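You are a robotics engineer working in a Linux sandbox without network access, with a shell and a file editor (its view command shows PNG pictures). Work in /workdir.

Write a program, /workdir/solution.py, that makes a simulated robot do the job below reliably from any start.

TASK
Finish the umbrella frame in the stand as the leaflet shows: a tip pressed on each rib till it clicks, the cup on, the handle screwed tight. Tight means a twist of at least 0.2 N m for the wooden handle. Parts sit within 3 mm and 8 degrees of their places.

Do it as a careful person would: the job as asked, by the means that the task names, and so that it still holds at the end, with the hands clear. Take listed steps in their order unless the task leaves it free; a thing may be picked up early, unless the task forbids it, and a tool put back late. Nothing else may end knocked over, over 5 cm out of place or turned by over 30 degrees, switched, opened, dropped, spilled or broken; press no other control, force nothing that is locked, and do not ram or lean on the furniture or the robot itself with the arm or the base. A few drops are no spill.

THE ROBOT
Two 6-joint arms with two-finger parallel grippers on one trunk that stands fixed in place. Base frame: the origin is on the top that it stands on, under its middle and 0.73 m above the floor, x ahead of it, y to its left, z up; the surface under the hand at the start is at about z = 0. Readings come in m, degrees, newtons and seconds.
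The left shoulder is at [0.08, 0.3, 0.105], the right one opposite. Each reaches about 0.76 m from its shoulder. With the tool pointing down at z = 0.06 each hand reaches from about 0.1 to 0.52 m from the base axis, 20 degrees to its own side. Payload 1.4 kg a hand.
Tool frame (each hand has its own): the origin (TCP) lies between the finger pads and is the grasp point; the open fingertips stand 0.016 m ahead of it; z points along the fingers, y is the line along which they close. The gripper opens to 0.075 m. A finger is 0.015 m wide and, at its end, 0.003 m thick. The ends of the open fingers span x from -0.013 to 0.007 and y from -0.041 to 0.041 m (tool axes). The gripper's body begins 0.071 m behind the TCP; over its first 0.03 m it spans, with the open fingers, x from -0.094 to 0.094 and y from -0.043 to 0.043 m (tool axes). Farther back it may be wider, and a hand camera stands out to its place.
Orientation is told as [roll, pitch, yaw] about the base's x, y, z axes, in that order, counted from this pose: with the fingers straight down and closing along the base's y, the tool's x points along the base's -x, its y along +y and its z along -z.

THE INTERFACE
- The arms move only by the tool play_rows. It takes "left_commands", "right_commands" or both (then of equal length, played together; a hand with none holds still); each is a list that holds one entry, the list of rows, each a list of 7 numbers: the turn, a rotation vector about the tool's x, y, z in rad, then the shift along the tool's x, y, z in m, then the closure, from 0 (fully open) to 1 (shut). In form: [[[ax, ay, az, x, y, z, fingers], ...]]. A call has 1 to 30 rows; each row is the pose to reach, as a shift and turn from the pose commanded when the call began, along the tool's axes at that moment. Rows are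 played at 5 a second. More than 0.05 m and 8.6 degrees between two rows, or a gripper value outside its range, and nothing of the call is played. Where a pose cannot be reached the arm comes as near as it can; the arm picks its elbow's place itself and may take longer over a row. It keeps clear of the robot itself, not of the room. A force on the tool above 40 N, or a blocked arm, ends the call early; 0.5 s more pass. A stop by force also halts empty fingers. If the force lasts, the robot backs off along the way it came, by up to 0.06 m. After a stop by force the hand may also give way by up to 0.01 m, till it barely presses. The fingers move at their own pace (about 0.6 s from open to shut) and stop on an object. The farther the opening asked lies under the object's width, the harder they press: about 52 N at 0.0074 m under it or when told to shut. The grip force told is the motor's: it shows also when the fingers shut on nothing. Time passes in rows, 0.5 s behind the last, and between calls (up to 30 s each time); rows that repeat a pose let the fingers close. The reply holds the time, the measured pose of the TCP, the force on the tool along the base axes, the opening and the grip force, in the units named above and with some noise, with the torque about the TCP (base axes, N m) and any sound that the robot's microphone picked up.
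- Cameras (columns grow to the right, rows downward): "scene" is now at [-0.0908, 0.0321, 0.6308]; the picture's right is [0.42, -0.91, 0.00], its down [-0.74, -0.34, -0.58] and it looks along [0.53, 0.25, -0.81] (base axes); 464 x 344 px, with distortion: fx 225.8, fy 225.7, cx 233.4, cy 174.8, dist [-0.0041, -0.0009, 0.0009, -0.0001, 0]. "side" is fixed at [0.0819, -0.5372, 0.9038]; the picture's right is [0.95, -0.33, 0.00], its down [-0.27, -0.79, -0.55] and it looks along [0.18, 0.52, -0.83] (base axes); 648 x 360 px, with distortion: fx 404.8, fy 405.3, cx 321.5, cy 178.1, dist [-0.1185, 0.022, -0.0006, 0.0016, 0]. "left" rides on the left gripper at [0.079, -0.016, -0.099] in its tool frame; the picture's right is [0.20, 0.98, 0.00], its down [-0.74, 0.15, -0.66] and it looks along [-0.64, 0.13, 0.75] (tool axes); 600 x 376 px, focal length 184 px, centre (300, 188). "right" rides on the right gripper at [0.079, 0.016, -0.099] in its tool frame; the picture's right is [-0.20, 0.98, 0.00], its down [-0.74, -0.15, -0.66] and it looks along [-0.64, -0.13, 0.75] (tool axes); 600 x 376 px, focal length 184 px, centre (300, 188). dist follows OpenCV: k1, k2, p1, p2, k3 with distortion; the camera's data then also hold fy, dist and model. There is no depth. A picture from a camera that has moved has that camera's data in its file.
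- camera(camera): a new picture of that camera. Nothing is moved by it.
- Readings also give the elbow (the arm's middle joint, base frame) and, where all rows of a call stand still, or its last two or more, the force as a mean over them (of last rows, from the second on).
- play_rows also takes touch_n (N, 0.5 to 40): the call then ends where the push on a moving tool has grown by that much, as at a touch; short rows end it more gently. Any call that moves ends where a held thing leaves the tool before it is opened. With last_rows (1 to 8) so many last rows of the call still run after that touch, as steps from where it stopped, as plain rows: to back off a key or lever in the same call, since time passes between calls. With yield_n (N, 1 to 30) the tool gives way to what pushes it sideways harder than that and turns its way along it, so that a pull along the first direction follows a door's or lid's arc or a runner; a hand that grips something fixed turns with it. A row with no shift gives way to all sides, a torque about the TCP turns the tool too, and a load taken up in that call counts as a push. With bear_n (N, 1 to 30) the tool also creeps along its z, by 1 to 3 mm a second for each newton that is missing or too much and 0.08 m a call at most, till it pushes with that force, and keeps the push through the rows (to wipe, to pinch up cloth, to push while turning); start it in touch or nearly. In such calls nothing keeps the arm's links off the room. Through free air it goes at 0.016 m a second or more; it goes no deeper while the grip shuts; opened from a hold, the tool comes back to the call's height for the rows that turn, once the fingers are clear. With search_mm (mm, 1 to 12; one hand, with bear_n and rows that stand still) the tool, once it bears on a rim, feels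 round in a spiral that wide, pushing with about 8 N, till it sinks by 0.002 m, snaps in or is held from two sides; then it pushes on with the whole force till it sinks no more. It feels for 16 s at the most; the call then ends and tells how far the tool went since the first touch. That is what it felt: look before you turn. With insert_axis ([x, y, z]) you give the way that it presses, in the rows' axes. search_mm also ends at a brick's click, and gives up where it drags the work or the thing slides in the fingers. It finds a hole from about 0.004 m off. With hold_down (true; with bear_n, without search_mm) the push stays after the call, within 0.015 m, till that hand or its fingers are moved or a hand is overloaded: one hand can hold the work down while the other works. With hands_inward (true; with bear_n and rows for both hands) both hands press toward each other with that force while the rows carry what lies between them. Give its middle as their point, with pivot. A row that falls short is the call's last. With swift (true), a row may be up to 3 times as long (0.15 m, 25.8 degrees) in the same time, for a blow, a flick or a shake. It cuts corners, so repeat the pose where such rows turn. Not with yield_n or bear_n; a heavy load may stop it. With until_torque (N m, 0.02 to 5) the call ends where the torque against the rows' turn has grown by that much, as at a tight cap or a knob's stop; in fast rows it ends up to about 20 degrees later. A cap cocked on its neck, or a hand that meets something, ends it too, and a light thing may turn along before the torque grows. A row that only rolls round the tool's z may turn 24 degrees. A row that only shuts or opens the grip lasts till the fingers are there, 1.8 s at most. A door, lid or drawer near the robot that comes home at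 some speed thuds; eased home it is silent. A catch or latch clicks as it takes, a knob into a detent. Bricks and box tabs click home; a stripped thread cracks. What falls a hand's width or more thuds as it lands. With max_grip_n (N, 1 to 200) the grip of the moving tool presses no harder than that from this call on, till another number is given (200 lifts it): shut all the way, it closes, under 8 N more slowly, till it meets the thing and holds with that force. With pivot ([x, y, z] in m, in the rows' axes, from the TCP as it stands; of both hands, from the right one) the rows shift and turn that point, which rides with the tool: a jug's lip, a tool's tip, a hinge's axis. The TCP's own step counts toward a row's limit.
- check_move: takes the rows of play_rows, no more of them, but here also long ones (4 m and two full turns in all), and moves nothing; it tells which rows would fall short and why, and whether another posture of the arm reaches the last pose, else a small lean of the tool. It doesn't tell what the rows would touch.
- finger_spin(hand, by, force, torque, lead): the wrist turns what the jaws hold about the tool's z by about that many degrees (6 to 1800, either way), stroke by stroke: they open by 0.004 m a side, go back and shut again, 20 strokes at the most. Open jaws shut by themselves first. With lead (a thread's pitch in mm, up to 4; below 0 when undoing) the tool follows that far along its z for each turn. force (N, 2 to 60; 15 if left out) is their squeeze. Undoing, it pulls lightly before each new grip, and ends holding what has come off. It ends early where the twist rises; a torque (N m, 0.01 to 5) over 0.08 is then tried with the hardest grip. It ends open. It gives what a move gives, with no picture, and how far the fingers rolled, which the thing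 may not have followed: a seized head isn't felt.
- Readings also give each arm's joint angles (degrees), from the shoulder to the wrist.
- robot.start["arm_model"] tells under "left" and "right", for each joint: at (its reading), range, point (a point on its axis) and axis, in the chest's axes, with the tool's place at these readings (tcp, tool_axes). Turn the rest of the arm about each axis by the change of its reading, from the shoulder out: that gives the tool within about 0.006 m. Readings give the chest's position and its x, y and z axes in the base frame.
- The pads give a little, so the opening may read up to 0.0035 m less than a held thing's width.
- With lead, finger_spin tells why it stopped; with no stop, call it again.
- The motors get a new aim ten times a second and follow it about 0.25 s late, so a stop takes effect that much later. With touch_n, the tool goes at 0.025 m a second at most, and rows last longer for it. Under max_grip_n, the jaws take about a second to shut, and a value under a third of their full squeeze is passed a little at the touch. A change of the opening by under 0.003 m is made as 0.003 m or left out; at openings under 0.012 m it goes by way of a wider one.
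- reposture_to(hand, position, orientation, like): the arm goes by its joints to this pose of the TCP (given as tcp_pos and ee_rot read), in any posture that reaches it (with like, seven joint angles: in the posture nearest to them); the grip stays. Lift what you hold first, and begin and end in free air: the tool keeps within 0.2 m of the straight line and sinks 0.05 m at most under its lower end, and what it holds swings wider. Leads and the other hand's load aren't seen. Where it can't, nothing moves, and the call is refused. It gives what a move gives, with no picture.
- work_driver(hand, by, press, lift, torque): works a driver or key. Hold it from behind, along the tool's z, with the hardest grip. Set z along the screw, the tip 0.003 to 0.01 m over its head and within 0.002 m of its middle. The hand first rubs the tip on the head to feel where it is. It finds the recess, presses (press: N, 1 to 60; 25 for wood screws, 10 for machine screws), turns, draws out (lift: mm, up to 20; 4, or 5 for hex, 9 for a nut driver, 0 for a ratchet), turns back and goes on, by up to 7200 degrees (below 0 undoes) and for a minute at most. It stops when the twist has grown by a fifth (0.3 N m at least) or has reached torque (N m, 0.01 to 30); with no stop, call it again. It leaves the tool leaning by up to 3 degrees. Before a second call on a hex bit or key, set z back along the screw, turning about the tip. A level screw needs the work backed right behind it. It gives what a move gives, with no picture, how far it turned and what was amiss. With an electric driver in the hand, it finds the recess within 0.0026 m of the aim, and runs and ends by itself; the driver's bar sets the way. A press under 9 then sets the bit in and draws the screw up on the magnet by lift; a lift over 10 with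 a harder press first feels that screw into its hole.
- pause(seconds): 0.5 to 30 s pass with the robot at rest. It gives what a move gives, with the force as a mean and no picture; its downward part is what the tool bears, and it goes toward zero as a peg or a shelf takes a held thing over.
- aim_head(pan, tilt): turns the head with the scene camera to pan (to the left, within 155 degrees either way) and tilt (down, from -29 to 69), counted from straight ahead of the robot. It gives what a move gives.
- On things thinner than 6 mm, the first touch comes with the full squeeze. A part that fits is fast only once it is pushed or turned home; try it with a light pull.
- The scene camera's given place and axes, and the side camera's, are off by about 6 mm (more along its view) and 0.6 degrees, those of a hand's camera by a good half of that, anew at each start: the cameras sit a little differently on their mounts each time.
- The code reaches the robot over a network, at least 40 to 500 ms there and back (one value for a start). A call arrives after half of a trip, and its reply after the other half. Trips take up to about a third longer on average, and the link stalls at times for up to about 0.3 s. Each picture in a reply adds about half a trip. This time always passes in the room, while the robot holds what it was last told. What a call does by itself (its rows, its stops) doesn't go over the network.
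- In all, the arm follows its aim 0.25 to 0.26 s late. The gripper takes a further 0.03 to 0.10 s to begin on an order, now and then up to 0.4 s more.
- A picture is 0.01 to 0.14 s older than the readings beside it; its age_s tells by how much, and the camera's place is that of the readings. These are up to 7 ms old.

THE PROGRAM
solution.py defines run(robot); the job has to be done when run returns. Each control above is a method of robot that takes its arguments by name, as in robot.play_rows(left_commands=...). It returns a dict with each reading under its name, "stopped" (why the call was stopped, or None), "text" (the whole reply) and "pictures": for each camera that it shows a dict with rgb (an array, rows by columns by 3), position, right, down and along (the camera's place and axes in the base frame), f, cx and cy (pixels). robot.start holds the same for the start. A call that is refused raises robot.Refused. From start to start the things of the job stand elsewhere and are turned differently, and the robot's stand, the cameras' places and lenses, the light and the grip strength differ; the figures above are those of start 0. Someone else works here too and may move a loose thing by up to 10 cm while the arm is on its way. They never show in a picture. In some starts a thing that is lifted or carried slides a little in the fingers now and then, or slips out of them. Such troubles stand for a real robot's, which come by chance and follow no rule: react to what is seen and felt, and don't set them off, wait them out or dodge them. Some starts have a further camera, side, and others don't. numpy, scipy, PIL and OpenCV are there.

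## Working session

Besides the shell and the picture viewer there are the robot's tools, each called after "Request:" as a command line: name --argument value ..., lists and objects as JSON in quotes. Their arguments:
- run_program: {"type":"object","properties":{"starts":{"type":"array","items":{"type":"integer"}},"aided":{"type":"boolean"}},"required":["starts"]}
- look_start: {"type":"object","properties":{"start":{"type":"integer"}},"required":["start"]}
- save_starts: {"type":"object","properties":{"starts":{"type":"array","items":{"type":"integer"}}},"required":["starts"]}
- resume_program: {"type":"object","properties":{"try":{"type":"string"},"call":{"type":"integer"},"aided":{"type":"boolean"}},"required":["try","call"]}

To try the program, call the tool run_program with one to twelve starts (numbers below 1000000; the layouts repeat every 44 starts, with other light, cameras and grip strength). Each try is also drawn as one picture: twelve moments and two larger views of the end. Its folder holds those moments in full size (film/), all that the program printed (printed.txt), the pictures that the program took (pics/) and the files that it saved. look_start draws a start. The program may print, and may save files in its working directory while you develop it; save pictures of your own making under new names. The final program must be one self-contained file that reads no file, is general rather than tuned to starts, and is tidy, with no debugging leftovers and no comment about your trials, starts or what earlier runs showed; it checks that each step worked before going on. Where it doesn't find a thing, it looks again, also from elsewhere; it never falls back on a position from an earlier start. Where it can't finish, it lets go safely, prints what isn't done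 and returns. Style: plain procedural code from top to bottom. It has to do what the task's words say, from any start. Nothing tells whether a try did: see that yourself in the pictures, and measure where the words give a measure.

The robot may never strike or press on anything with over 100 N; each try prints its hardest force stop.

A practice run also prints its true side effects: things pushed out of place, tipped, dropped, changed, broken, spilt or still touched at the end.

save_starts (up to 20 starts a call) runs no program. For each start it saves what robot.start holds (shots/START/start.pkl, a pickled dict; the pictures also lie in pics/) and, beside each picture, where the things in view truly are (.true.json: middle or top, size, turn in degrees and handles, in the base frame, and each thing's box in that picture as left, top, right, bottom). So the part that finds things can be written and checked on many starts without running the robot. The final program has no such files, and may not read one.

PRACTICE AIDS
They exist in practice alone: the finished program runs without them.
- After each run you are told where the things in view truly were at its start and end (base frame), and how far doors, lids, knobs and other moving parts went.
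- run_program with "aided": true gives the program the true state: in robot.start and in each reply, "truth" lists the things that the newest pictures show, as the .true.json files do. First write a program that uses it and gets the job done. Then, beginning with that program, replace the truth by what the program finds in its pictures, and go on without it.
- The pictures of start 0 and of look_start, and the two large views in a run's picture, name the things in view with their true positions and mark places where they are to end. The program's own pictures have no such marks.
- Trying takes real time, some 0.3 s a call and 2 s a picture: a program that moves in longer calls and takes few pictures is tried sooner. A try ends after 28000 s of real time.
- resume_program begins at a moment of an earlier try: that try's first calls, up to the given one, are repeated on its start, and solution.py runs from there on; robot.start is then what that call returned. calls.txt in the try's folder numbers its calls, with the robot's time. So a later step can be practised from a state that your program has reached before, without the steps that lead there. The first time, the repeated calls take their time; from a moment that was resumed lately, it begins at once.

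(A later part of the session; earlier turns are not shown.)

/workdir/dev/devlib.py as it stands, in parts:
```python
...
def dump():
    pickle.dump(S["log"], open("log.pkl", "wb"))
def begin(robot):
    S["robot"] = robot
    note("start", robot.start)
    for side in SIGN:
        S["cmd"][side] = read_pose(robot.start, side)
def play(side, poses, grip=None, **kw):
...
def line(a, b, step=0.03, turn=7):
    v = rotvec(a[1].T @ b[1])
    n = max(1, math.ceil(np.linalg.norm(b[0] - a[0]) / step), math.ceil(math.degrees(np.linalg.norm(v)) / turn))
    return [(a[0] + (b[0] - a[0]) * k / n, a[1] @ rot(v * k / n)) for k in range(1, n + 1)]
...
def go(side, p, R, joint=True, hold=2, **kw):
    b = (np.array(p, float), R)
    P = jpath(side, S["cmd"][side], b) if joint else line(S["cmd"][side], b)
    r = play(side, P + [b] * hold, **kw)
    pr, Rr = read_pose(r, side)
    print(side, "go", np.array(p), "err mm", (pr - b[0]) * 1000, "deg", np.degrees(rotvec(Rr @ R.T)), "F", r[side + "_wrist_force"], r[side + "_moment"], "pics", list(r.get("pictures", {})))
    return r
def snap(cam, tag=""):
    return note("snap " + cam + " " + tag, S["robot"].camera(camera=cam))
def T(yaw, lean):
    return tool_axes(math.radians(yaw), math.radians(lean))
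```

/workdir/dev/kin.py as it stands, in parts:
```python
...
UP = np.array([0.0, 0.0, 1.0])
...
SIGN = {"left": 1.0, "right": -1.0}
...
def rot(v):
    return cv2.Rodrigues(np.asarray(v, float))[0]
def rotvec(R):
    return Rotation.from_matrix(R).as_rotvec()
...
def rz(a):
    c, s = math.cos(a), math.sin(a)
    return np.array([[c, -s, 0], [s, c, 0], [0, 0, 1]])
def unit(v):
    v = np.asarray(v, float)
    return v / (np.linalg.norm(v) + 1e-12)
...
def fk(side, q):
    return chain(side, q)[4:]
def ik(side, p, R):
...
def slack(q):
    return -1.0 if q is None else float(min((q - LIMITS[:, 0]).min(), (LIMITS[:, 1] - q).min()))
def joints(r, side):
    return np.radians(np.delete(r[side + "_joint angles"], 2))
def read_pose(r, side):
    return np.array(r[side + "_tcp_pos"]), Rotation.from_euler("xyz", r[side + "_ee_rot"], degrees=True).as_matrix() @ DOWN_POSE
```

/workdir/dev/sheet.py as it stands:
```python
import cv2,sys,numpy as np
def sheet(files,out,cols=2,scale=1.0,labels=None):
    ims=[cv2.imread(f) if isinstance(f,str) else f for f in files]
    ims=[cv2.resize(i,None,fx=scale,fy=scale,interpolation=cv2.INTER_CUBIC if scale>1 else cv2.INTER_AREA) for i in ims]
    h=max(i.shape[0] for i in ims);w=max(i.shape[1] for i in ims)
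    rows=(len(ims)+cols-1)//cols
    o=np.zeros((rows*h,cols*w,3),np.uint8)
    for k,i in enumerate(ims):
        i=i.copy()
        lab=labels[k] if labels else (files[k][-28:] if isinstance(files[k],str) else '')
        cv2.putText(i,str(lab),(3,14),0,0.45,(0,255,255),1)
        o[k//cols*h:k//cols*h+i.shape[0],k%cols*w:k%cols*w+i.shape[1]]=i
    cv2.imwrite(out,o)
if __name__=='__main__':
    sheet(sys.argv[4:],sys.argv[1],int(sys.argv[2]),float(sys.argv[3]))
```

```bash
cd /workdir; cat > dev/vis.py <<'E'

def make_view(pic):
    rgb = np.asarray(pic["rgb"]).astype(np.float32)
    view = dict(rgb=rgb, p=np.array(pic["position"], float), f=np.array([pic["f"], pic.get("fy", pic["f"])], float),
                c=np.array([pic["cx"] - 0.5, pic["cy"] - 0.5]), dist=np.array(pic.get("dist", np.zeros(5)), float))
    u, _, vt = np.linalg.svd(np.array([pic["right"], pic["down"], pic["along"]], float).T)
    view["R"] = u @ vt
    view["soft"] = cv2.GaussianBlur(rgb, (0, 0), 0.6)
    return view

def project(view, pts):
    X = (np.asarray(pts, float) - view["p"]) @ view["R"]
    n = X[..., :2] / np.maximum(X[..., 2:], 1e-3)
    if view["dist"].any():
        k1, k2, p1, p2, k3 = view["dist"]
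        x, y = n[..., 0], n[..., 1]
        r2 = np.minimum(x * x + y * y, 2.5)
        g = 1 + r2 * (k1 + r2 * (k2 + r2 * k3))
        n = np.stack([x * g + 2 * p1 * x * y + p2 * (r2 + 2 * x * x), y * g + p1 * (r2 + 2 * y * y) + 2 * p2 * x * y], -1)
    return n * view["f"] + view["c"]

def ray(view, uv):
    n = (np.asarray(uv, float).reshape(-1, 2) - view["c"]) / view["f"]
    if view["dist"].any():
        n = cv2.undistortPoints(n[:, None], np.eye(3), view["dist"])[:, 0]
    d = np.c_[n, np.ones(len(n))] @ view["R"].T
    return (d / np.linalg.norm(d, axis=1, keepdims=True)).reshape(np.shape(uv)[:-1] + (3,))

def on_level(view, uv, z):
    d = ray(view, uv)
    return view["p"] + d * ((z - view["p"][2]) / np.minimum(d[..., 2:], -1e-3))

def sample(img, uv):
    uv = np.asarray(uv, np.float32)
    flat = uv.reshape(-1, uv.shape[-2], 2) if uv.ndim > 2 else uv[None]
    out = cv2.remap(img, flat[..., 0], flat[..., 1], cv2.INTER_LINEAR, borderMode=cv2.BORDER_REPLICATE)
    return out.reshape(uv.shape[:-1] + img.shape[2:])

def inside(view, uv, margin=3):
    h, w = view["rgb"].shape[:2]
    return (uv[..., 0] > margin) & (uv[..., 0] < w - 1 - margin) & (uv[..., 1] > margin) & (uv[..., 1] < h - 1 - margin)

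def normals(view, pts, tans):
    uv = project(view, pts)
    t = project(view, pts + tans * 1e-4) - uv
    t /= np.linalg.norm(t, axis=1, keepdims=True) + 1e-12
    return uv, np.c_[-t[:, 1], t[:, 0]]

STAND = dict(Ro=0.070, Ri=0.053, zt=0.156, zb=0.150, Rr=0.061, ztop=0.185, rr=0.0012, Rp=0.065, rp=0.003, Rb=0.072, hb=0.010, zc=0.189, rs=0.004)

def stand_sites(eye, G=STAND):
    """points, tangents, half widths (0: a step edge), group; in the stand's frame"""
    out = []
    def add(p, t, w, g):
        p = np.atleast_2d(p)
        out.append(np.c_[p, np.broadcast_to(t, p.shape), np.full(len(p), w), np.full(len(p), g)])
    a = np.radians(np.arange(2.5, 360, 5))
    out_dir = np.c_[np.cos(a), np.sin(a), 0 * a]
    tan = np.c_[-np.sin(a), np.cos(a), 0 * a]
    reach = out_dir @ eye
    for g, (R, z, ok) in enumerate([(G["Ro"], G["zt"], reach < G["Ro"]), (G["Ro"], G["zb"], reach > G["Ro"]),
                                    (G["Ri"], G["zt"], reach > G["Ri"]), (G["Ri"], G["zb"], reach < G["Ri"] - 0.02),
                                    (G["Rb"], G["hb"], reach < G["Rb"]), (G["Rb"], 0.0, reach > G["Rb"]),
                                    (G["Ro"], G["zt"], reach > G["Ro"] + 0.02), (G["Ri"], G["zt"], reach < G["Ri"] - 0.02)]):
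        add(out_dir[ok] * R + UP * z, tan[ok], 0, g)
    for k in range(8):
        foot = G["Rr"] * np.array([math.cos(k * math.pi / 4), math.sin(k * math.pi / 4), 0])
        add(foot + np.linspace(G["zt"] + 0.003, G["ztop"] - 0.003, 7)[:, None] * UP, UP, G["rr"], 10 + k)
    for k in range(4):
        foot = G["Rp"] * np.array([math.cos((k + 0.25) * math.pi / 2), math.sin((k + 0.25) * math.pi / 2), 0])
        across = unit(np.cross(UP, eye - foot))
        for s in (-1, 1):
            add(foot + s * G["rp"] * across + np.linspace(0.02, G["zb"] - 0.01, 10)[:, None] * UP, UP, 0, 20 + k)
    across = unit(np.cross(UP, eye))
    for s in (-1, 1):
        add(s * G["rs"] * across + np.linspace(0.174, 0.184, 3)[:, None] * UP, UP, 0, 30)
    S = np.vstack(out)
    return S

def ring_hides(eye, pts, G=STAND):
    hid = np.zeros(len(pts), bool)
    for z in (G["zt"], G["zb"]):
        t = (z - eye[2]) / (pts[:, 2] - eye[2] + 1e-9)
        r = np.hypot(*(eye[:2] + t[:, None] * (pts[:, :2] - eye[:2])).T)
        hid |= (t > 0) & (t < 0.93) & (r > G["Ri"] - 0.002) & (r < G["Ro"] + 0.002)
    return hid

STEPS = np.arange(-10, 10.01, 0.5)
def measure(view, pts, tans, half, sigma):
    uv, n = normals(view, pts, tans)
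    t = np.c_[n[:, 1], -n[:, 0]]
    grid = uv[:, None] + STEPS[None, :, None] * n[:, None]
    prof = (sample(view["soft"], grid) + sample(view["soft"], grid + 0.7 * t[:, None]) + sample(view["soft"], grid - 0.7 * t[:, None])) / 3
    resp = np.zeros(prof.shape[:2])
    resp[:, 1:-1] = np.sqrt(((prof[:, 2:] - prof[:, :-2]) ** 2).mean(2))
    grey = prof.mean(2)
    wide = np.clip(np.round((half * view["f"][0] / np.linalg.norm(pts - view["p"], axis=1) + 1.0) * 2).astype(int), 3, 8)
    for i in np.nonzero(half > 0)[0]:
        w, g = wide[i], grey[i]
        resp[i] = 0
        resp[i, w:-w] = np.maximum(np.minimum(g[2 * w:], g[:-2 * w]) - g[w:-w], 0) * 0.3 + np.maximum((g[2 * w:] + g[:-2 * w]) / 2 - g[w:-w], 0) * 0.3
    peak = np.zeros(resp.shape, bool)
    peak[:, 1:-1] = (resp[:, 1:-1] >= resp[:, 2:]) & (resp[:, 1:-1] > resp[:, :-2])
    strength = resp / (resp + 6)
    score = peak * strength * np.exp(-0.5 * (STEPS / sigma) ** 2)
    k = np.clip(score.argmax(1), 1, len(STEPS) - 2)
    i = np.arange(len(k))
    a, b, c = resp[i, k - 1], resp[i, k], resp[i, k + 1]
    off = STEPS[k] + 0.25 * np.clip((a - c) / np.minimum(a - 2 * b + c, -1e-6), -1, 1)
    w = strength[i, k] ** 2 * (score[i, k] > 0.01) * inside(view, uv)
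    return uv + off[:, None] * n, n, w

def coarse_shift(view, pts, tans, reach):
    if "tensor" not in view:
        gx, gy = (cv2.Sobel(view["soft"], cv2.CV_32F, *d, ksize=3) / 8 for d in ((1, 0), (0, 1)))
        a, b, m = (gx * gx - gy * gy).mean(2), (2 * gx * gy).mean(2), (gx * gx + gy * gy).mean(2)
        view["tensor"] = cv2.GaussianBlur(np.dstack([a, b]) / (m + 16)[..., None], (0, 0), 1.2)
    uv, n = normals(view, pts, tans)
    ok = inside(view, uv, 0)
    pad = cv2.copyMakeBorder(view["tensor"], reach, reach, reach, reach, cv2.BORDER_CONSTANT)
    score = np.zeros((2 * reach + 1, 2 * reach + 1))
    for (u, v), (nx, ny) in zip(np.round(uv[ok]).astype(int), n[ok]):
        score += pad[v:v + 2 * reach + 1, u:u + 2 * reach + 1] @ np.array([nx * nx - ny * ny, 2 * nx * ny])
    v, u = np.unravel_index(score.argmax(), score.shape)
    return np.array([u - reach, v - reach], float), score.max() / max(ok.sum(), 1)
E
cat > dev/fit1.py <<'E'
import sys,json,pickle;sys.path.insert(0,'dev')
exec(open('dev/kin.py').read()+open('dev/vis.py').read())
from sheet import sheet
from scipy.optimize import least_squares
np.set_printoptions(precision=4,suppress=True,linewidth=200)
L=pickle.load(open('runs/004_start0/log.pkl','rb'))
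C=np.array([0.287,0.02,0])
def moved(v,d):
    w=dict(v);w['p']=v['p']+d[:3];w['R']=rot(d[3:])@v['R'];return w
def vis_sites(v,G):
    S=stand_sites(v['p'],G);return ~ring_hides(v['p'],S[:,:3],G)
def track(v,G):
    S=stand_sites(v['p'],G);S=S[~ring_hides(v['p'],S[:,:3],G)]
    best=None
    for sc in (-0.015,-0.007,0,0.007,0.015):
        w=dict(v);w['p']=v['p']+unit(v['p']-[0,0,0.15])*sc
        sh,s=coarse_shift(w,S[:,:3],S[:,3:6],28)
        if 'tensor' in w: v['tensor']=w['tensor']
        if best is None or s>best[0]: best=(s,sh,w)
    s,sh,w=best
    u=project(w,[0,0,0.15]);a,b=ray(w,u),ray(w,u+sh);w['R']=rot(np.cross(b,a))@w['R']
    for sig in (3,3,2,2,1.5,1,1):
        S=stand_sites(w['p'],G);S=S[~ring_hides(w['p'],S[:,:3],G)]
        q,n,wt=measure(w,S[:,:3],S[:,3:6],S[:,6],sig)
        r=least_squares(lambda d:((project(moved(w,d),S[:,:3])-q)*n).sum(1)*np.sqrt(wt),np.zeros(6),loss='cauchy',f_scale=0.3*sig,x_scale=0.01)
        w=moved(w,r.x)
    return w,s
def draw(w,G,k=4):
    S=stand_sites(w['p'],G);S=S[~ring_hides(w['p'],S[:,:3],G)]
    im=cv2.resize(w['rgb'][...,::-1].astype(np.uint8),None,fx=k,fy=k,interpolation=cv2.INTER_CUBIC)
    for u in project(w,S[:,:3]): cv2.circle(im,tuple(((u+0.5)*k-0.5).round().astype(int)),1,(0,0,255),-1)
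    c=((project(w,[0,0,0.13]))*k).astype(int)
    return cv2.rotate(cv2.getRectSubPix(im,(760,640),tuple(map(float,c))),cv2.ROTATE_180)
if __name__=='__main__':
  V=[]
  for e in L[1:]:
    for c,p in e['pictures'].items():
        if c in SIGN:
            v=make_view(p);v['p']=v['p']-C
            if inside(v,project(v,[0,0,0.15]),30) and np.linalg.norm(v['p'][:2])<0.25 and v['p'][2]>0.2: V.append(v)
  G=dict(STAND)
  W=[track(v,G) for v in V];print([round(s,2) for w,s in W]);W=[w for w,s in W]
  keys=['Ro','Ri','zt','zb','Rr','Rp','rp','hb','rs']
  for it,sig in enumerate((2,2,1.5,1,1,1)):
    M=[]
    for w in W:
        S=stand_sites(w['p'],G);ok=~ring_hides(w['p'],S[:,:3],G)
        D=[]
        for k in keys:
            G2=dict(G);G2[k]+=1e-9;S2=stand_sites(w['p'],G2);D.append((S2[ok,:3]-S[ok,:3])/1e-9)
        S=S[ok];M.append((S,np.array(D))+measure(w,S[:,:3],S[:,3:6],S[:,6],sig))
    def res(x):
        return np.concatenate([((project(moved(w,x[len(keys)+6*i:][:6]),S[:,:3]+np.tensordot(x[:len(keys)],D,1))-q)*n).sum(1)*np.sqrt(wt) for i,(w,(S,D,q,n,wt)) in enumerate(zip(W,M))])
    r=least_squares(res,np.zeros(len(keys)+6*len(W)),loss='cauchy',f_scale=0.3*sig,x_scale=0.01,max_nfev=15)
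    for k,d in zip(keys,r.x): G[k]+=d
    W=[moved(w,r.x[len(keys)+6*i:][:6]) for i,w in enumerate(W)]
    print({k:round(float(G[k])*1000,2) for k in keys},np.median(np.abs(r.fun)))
  for v,w in zip(V,W): print((w['p']-v['p'])*1000,np.degrees(rotvec(w['R']@v['R'].T)))
  pickle.dump((W,G),open('dev/W.pkl','wb'))
  sheet([draw(W[i],G) for i in (0,3,5,7,8,9)],'dev/a.png',3,0.85)
E
time python3 dev/fit1.py
```

```text
[np.float64(0.41), np.float64(0.39), np.float64(0.34), np.float64(0.3), np.float64(0.35), np.float64(0.41), np.float64(0.4), np.float64(0.36), np.float64(0.27), np.float64(0.37)]
{'Ro': 67.8, 'Ri': 53.08, 'zt': 147.38, 'zb': 141.85, 'Rr': 60.79, 'Rp': 63.82, 'rp': 2.83, 'hb': 3.23, 'rs': 3.71} 0.13298362610854075
{'Ro': 67.31, 'Ri': 53.16, 'zt': 146.04, 'zb': 140.45, 'Rr': 60.53, 'Rp': 63.55, 'rp': 2.85, 'hb': 2.47, 'rs': 3.89} 0.11037724702682594
{'Ro': 67.06, 'Ri': 53.02, 'zt': 144.93, 'zb': 139.36, 'Rr': 60.31, 'Rp': 63.34, 'rp': 2.83, 'hb': 1.61, 'rs': 3.75} 0.09825333392544633
{'Ro': 66.72, 'Ri': 52.77, 'zt': 143.0, 'zb': 137.48, 'Rr': 60.01, 'Rp': 63.03, 'rp': 2.81, 'hb': 0.07, 'rs': 3.71} 0.09012674568848865
{'Ro': 66.54, 'Ri': 52.64, 'zt': 142.39, 'zb': 136.88, 'Rr': 59.86, 'Rp': 62.87, 'rp': 2.79, 'hb': -0.34, 'rs': 3.73} 0.09387861927266425
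{'Ro': 66.55, 'Ri': 52.64, 'zt': 142.52, 'zb': 137.02, 'Rr': 59.86, 'Rp': 62.89, 'rp': 2.79, 'hb': -0.2, 'rs': 3.8} 0.09243111750964259
[  0.9649   9.3603 -15.3668] [ 1.374   1.4823 -0.7568]
[  1.8664  10.3106 -16.3892] [ 1.3131  1.3581 -0.948 ]
[  1.0786  10.0458 -17.9248] [ 1.5276  1.2283 -0.8661]
[  2.1324  10.1527 -20.5184] [ 1.8661  0.9116 -1.1559]
[  0.6069  10.9799 -18.2655] [ 2.0875  0.9854 -0.9473]
[  1.336    6.9774 -16.8619] [ 0.5145  1.7045 -0.9035]
[  1.6746   9.8296 -16.1372] [ 1.2965  1.4156 -0.9978]
[  2.2942   9.5393 -14.5865] [ 1.183   1.5445 -0.7848]
[ -9.4011   7.9166 -11.4308] [ 3.0098  0.8609 -2.8901]
[-12.4512   4.1086  -9.3103] [ 1.3654  1.758  -1.8256]
real	0m4.077s
user	0m5.856s
sys	0m0.410s
```

View /workdir/dev/a.png

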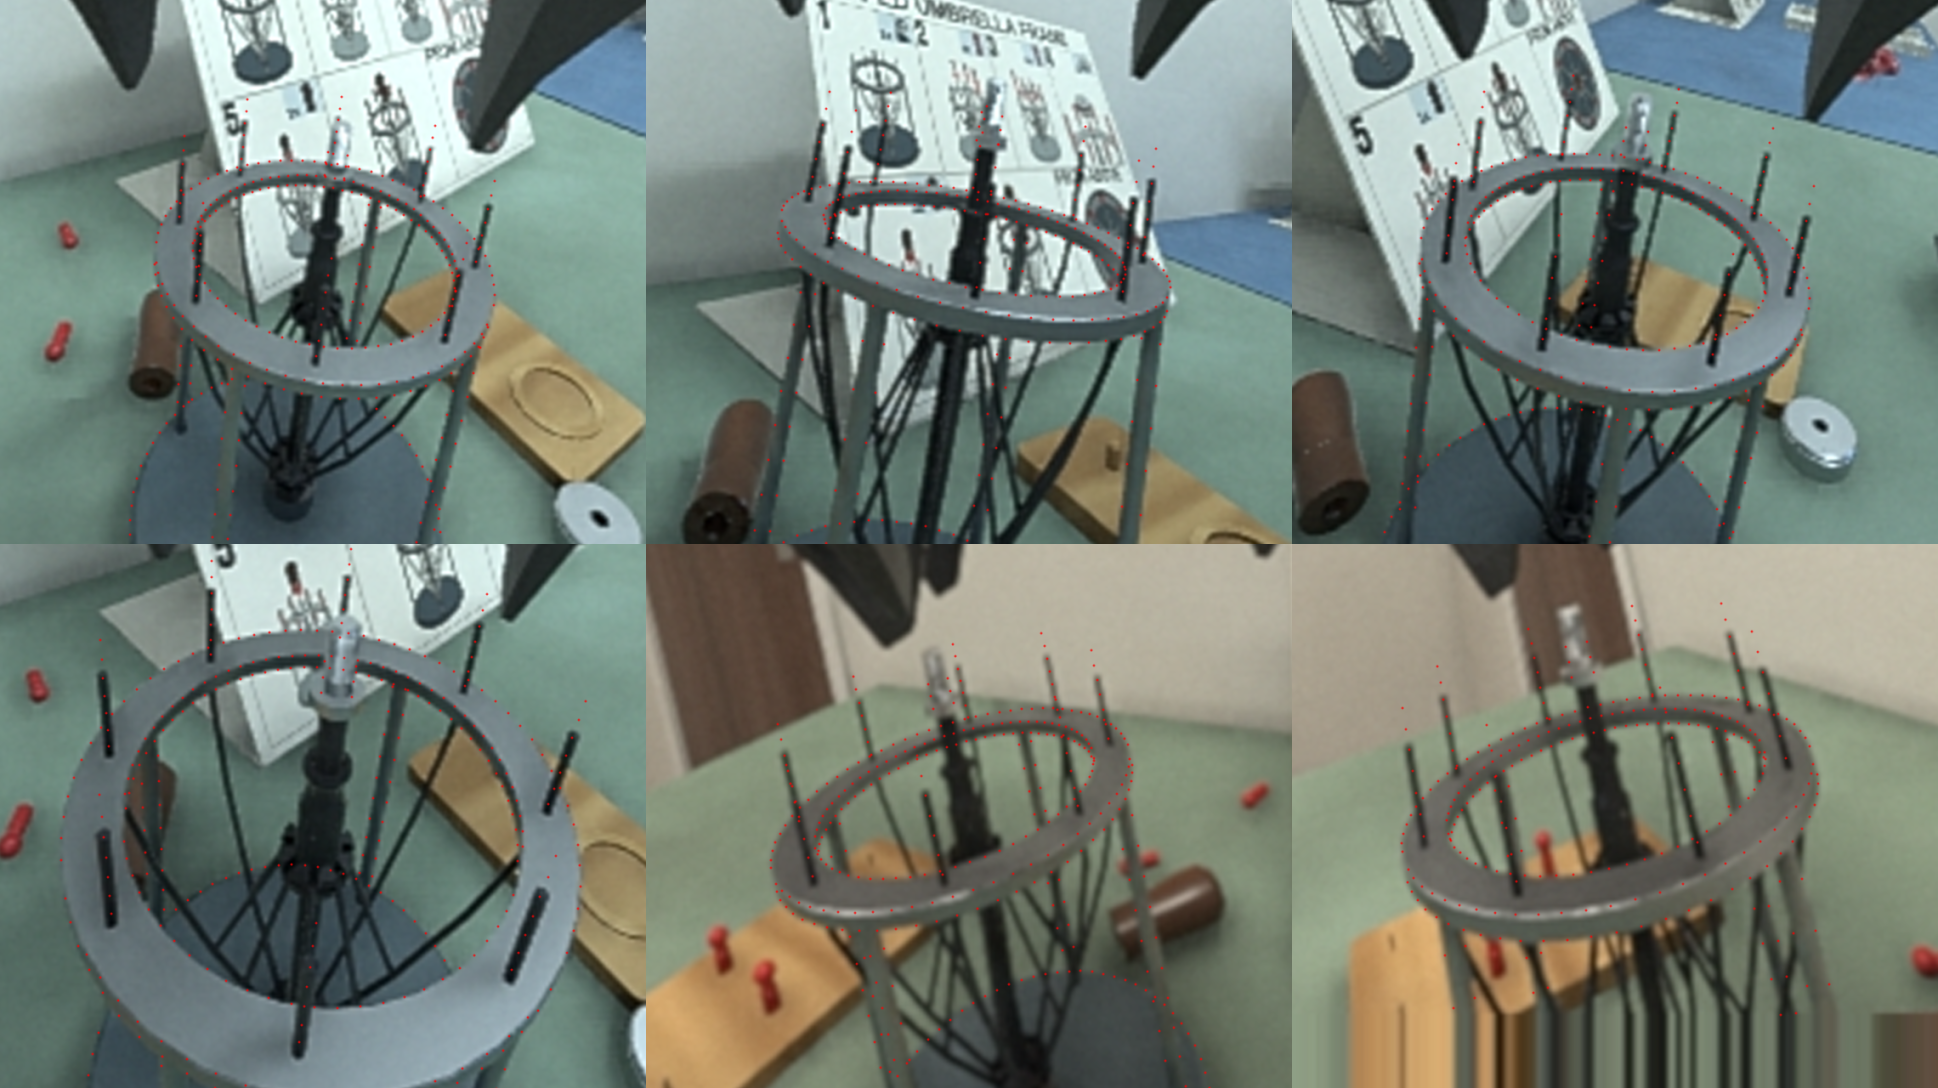

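```bash
cd /workdir; cat > dev/fit2.py <<'E'
exec(open('dev/fit1.py').read().split("if __name__")[0])
W,G=pickle.load(open('dev/W.pkl','rb'))
# rectify each view onto the vertical plane through the axis, facing the camera
def rect(w,c,half=0.03,z0=0.13,z1=0.21,k=8000):
    ac=unit(np.cross(UP,w['p']-c))
    s,z=np.meshgrid(np.arange(-half,half,1/k),np.arange(z1,z0,-1/k))
    im=sample(w['rgb'],project(w,c+s[...,None]*ac+z[...,None]*UP))[...,::-1].astype(np.uint8).copy()
    for zz in np.arange(z0,z1,0.005):
        y=int((z1-zz)*k);cv2.line(im,(0,y),(12,y),(0,255,255),1);cv2.putText(im,str(round(zz*1000)),(14,y+4),0,0.35,(0,0,255),1)
    for ss in np.arange(-half,half,0.005): cv2.line(im,(int((ss+half)*k),0),(int((ss+half)*k),20),(0,0,255),1)
    return im
ims=[rect(W[i],np.zeros(3),0.02) for i in (2,3,4,7,8,9)]
for i,k in ((3,2),(3,4),(7,1),(7,5),(8,7),(9,6)):
    ims.append(rect(W[i],G['Rr']*np.array([math.cos(k*math.pi/4),math.sin(k*math.pi/4),0]),0.02))
sheet(ims,'dev/a.png',6,1.0)
E
python3 dev/fit2.py
```

```text
(no output)
```

View /workdir/dev/a.png

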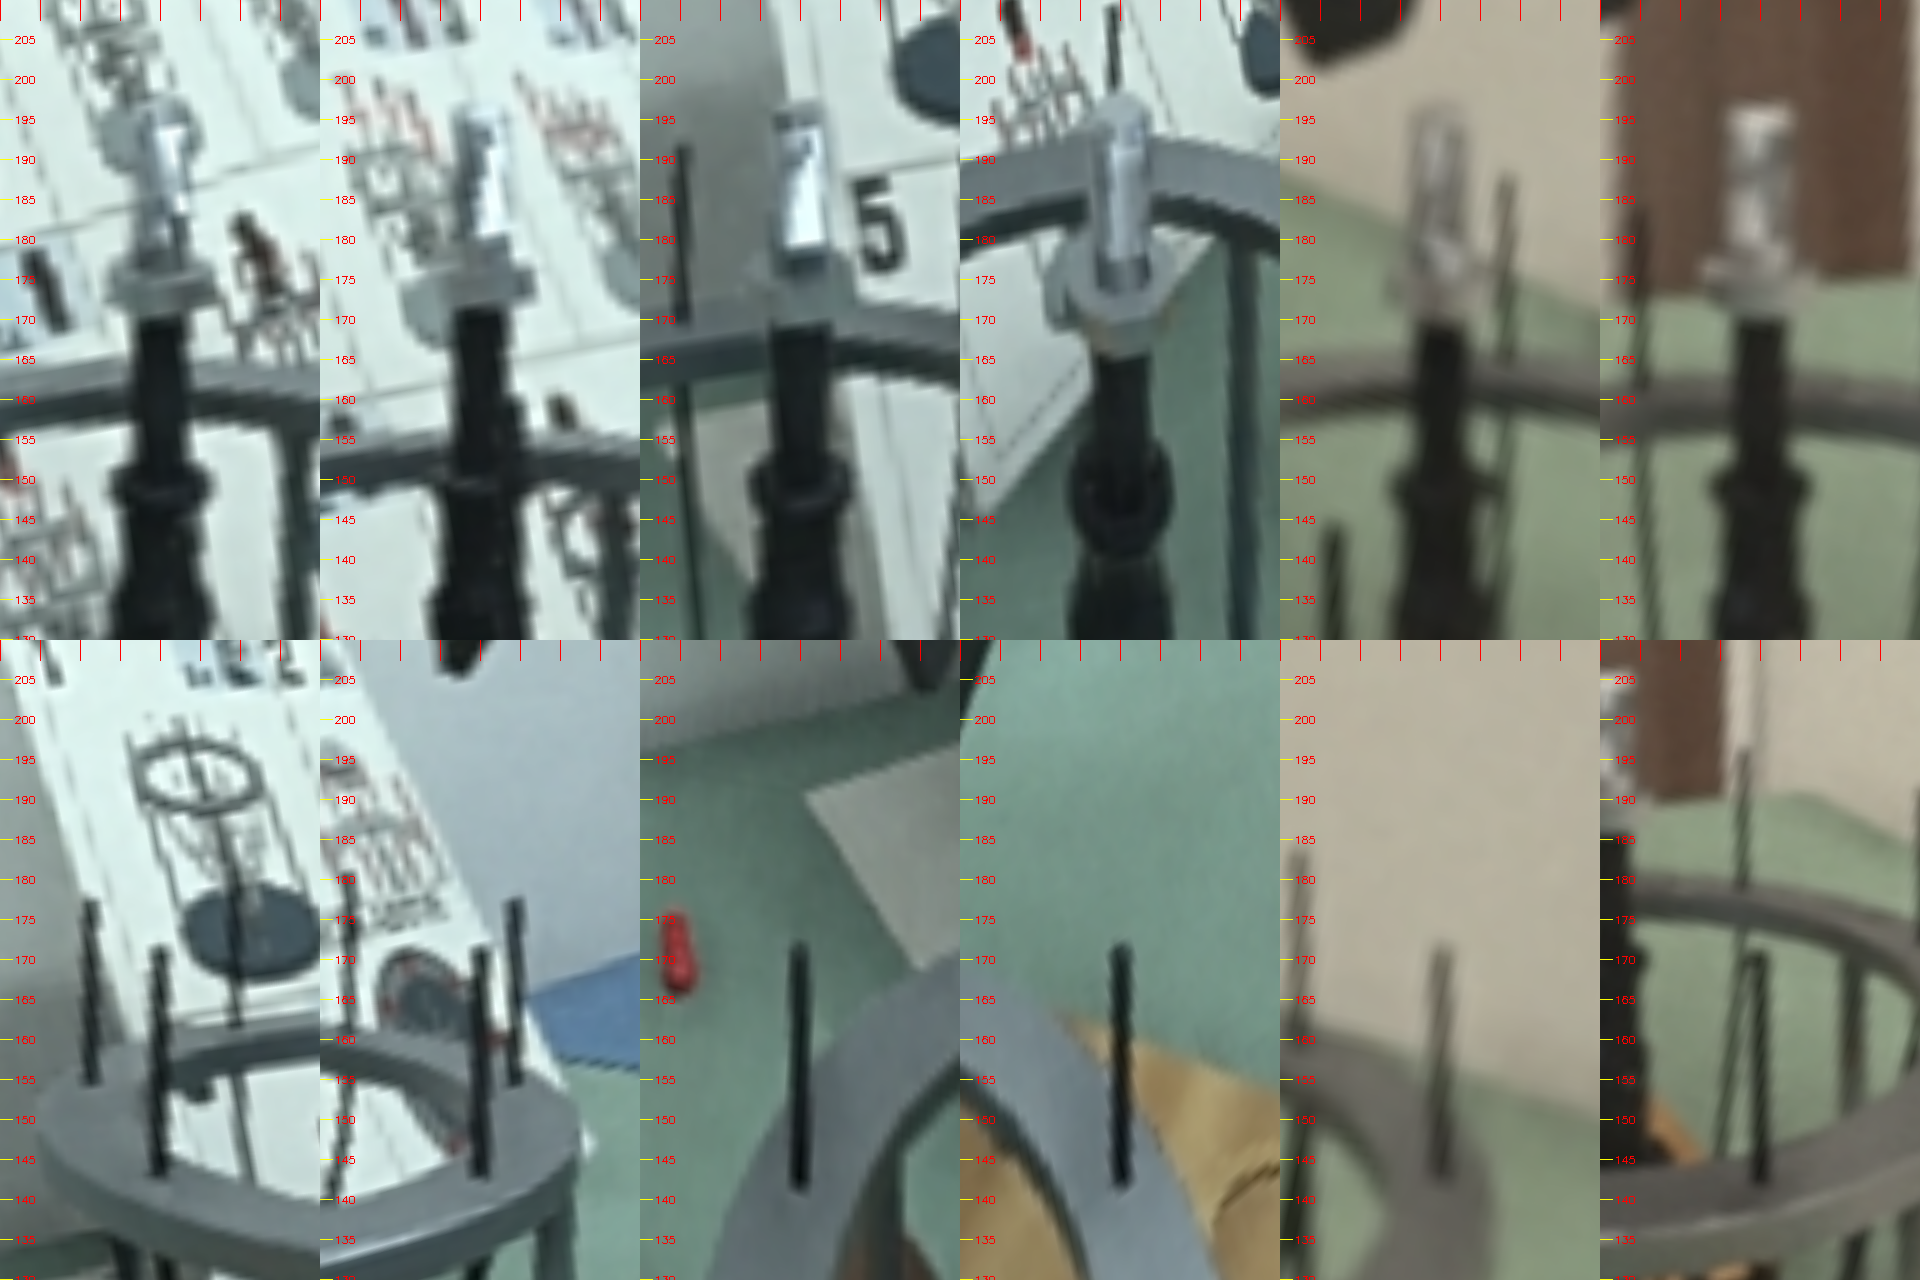

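```bash
cd /workdir; cat > dev/t2.py <<'E'
import sys,pickle;sys.path.insert(0,'dev')
from kin import *
np.set_printoptions(precision=2,suppress=True,linewidth=200)
L=pickle.load(open(sys.argv[1],'rb'))
prev={}
for e in L:
    if e['tag']!='play': continue
    for s in SIGN:
        qc=ik(s,*e['cmd'][s]);q=joints(e,s)
        if s in prev and np.abs(qc-prev[s]).max()>1e-4:
            print(s[0],'move',np.degrees(qc-prev[s]).round(0),'err',np.degrees(q-qc))
        prev[s]=qc
E
python3 dev/t2.py runs/004_start0/log.pkl; cat runs/004_start0/calls.txt | head -20
```

```text
r move [ 10.  31. -52.  16.   6.   8.] err [-0.36 -0.95  1.39 -1.32 -0.66 -0.78]
r move [-12.   0.   3.  -6.  -7. -10.] err [ 0.19 -1.   -0.35  0.84  0.82  0.85]
r move [-17.  -2.   4.  -1. -10. -13.] err [ 0.3   0.37 -1.41  1.05  1.19  0.93]
r move [ 33. -39.  32.  11.  19.  27.] err [-1.04  0.31 -0.9  -0.93 -1.43 -1.4 ]
l move [  6. -44.  10.  -2.   4.   4.] err [-0.62 -0.07 -0.77  0.87 -0.82 -0.78]
l move [45.  7. -5. -3. -3. -4.] err [-0.18 -0.7   1.17  1.02  0.6   0.91]
l move [-0.  2.  7. -8. -0. -0.] err [-0.02 -0.45 -0.85  1.09  0.69  0.84]
l move [  0. -15.  18. -13.   0.   0.] err [ 0.    0.01 -0.77  1.04  0.53  0.83]
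l move [  1. -17.  17. -15.   1.  -0.] err [-0.12  0.44 -1.11  1.15  0.52  0.54]
l move [ 16.  35. -39.  35.  26.  39.] err [-0.09 -0.6   1.51 -0.89 -0.63 -0.48]
l move [-34.  -1.   1.  -1. -56. -79.] err [ 0.59 -0.31  0.99 -0.51  0.98  0.83]
l move [ 17.  14. -19.   1.  28.  39.] err [-0.16 -0.68  0.97 -0.7  -0.36 -0.55]
l move [-0.  7. -3.  6. -0.  0.] err [-0.06 -0.57  1.19 -0.92 -0.25 -0.36]
r move [ 24.   1.  14. -26. -15. -21.] err [-0.36 -0.21 -0.85  1.45  0.93  0.94]
r move [-17.   3.   3.  -8. -39. -29.] err [ 0.43 -0.44 -0.84  1.23  1.43  1.24]
r move [ -7.  -4. -17.  34.  55.  50.] err [ 0.16  0.21  1.3  -1.13 -1.13 -1.1 ]
l move [-45. -31.  23.  -2.   3.   4.] err [ 0.28  0.63 -0.97  0.97 -0.62 -0.78]
l move [  3.  25.  21. -12.  -4.   4.] err [-0.15 -0.72 -0.69  0.61  0.8  -0.45]
l move [  6. -34.  32. -27.   8.   4.] err [-0.35  0.73 -1.22  1.02 -0.8  -0.6 ]
1 2.1 s play_rows
2 4.6 s play_rows
3 4.7 s camera
4 6.5 s play_rows
5 6.6 s camera
6 8.6 s play_rows
7 8.7 s camera
8 11.9 s play_rows
9 14.3 s play_rows
10 14.5 s camera
11 16.0 s aim_head
12 18.7 s play_rows
13 18.8 s camera
14 20.4 s play_rows
15 20.5 s camera
16 22.1 s play_rows
17 22.2 s camera
18 24.0 s play_rows
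19 24.1 s camera
20 26.7 s play_rows
```

```bash
cd /workdir; cat >> dev/devlib.py <<'E'
BAND = np.radians([0.35, 0.55, 1.1, 1.0, 0.8, 0.8])
def now(side):
    for e in S["log"][::-1]:
        if side + "_tcp_pos" in e:
            return read_pose(e, side)
def settle(side, p, R, n=5, tol=0.0005, hold=1):
    qd = ik(side, p, R)
    for i in range(n):
        pr, Rr = now(side)
        q, qc = ik(side, pr, Rr), ik(side, *S["cmd"][side])
        e, lead = qd - q, qc - q
        print("   settle", i, "mm", np.round((pr - p) * 1000, 1), "e", np.round(np.degrees(e), 2), "lead", np.round(np.degrees(lead), 2))
        if np.linalg.norm(pr - p) < tol and np.abs(e).max() < 0.01 or i == n - 1:
            break
        same = (e * lead > 0) & (np.abs(lead) > 0.4 * BAND)
        qn = np.where(same, qc + e, qd + np.sign(e) * BAND * 0.8)
        qn = np.where(np.abs(e) < np.radians([0.03, 0.03, 0.04, 0.08, 0.1, 0.2]), qc, qn)
        play(side, line(S["cmd"][side], fk(side, qn)) + [fk(side, qn)] * hold)
E
cat > dev/e2.py <<'E'
def run(robot):
  try:
    begin(robot)
    rng = np.random.default_rng(1)
    c = np.array([t["centre"] for t in robot.start["truth"] if t["name"] == "frame stand"][0]) * [1, 1, 0]
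    go("right", [0.25, -0.3, 0.2], T(0, 30)); go("right", [0.15, -0.45, 0.28], T(-40, 35))
    go("left", [0.30, 0.3, 0.28], T(0, 35)); go("left", [0.15, 0.45, 0.28], T(40, 35))
    for side in SIGN:
        s = SIGN[side]
        az = math.degrees(math.atan2(c[1] - s * 0.3, c[0] - 0.06))
        go(side, c - 0.1 * rz(math.radians(az))[:, 0] + [0, 0, 0.28], T(az, 45))
        k = 0
        while k < 16:
            yaw, lean, back, z = az + rng.uniform(-45, 45), rng.uniform(15, 75), rng.uniform(0, 0.12), rng.uniform(0.25, 0.3)
            p = c - back * rz(math.radians(yaw))[:, 0] + [0, 0, z]
            R = T(yaw, lean) @ rz(rng.uniform(-0.4, 0.4))
            if slack(ik(side, p, R)) < 0.05 or (p + R @ [0.079, 0, -0.099])[2] < 0.22:
                continue
            go(side, p, R)
            if k % 4 == 0:
                snap(side)
                settle(side, p, R, 6)
            snap(side)
            k += 1
        go(side, [0.15, s * 0.45, 0.28], T(s * 40, 35))
  finally:
    dump()
E
cat dev/kin.py dev/devlib.py dev/e2.py > solution.py
```

```text
(no output)
```

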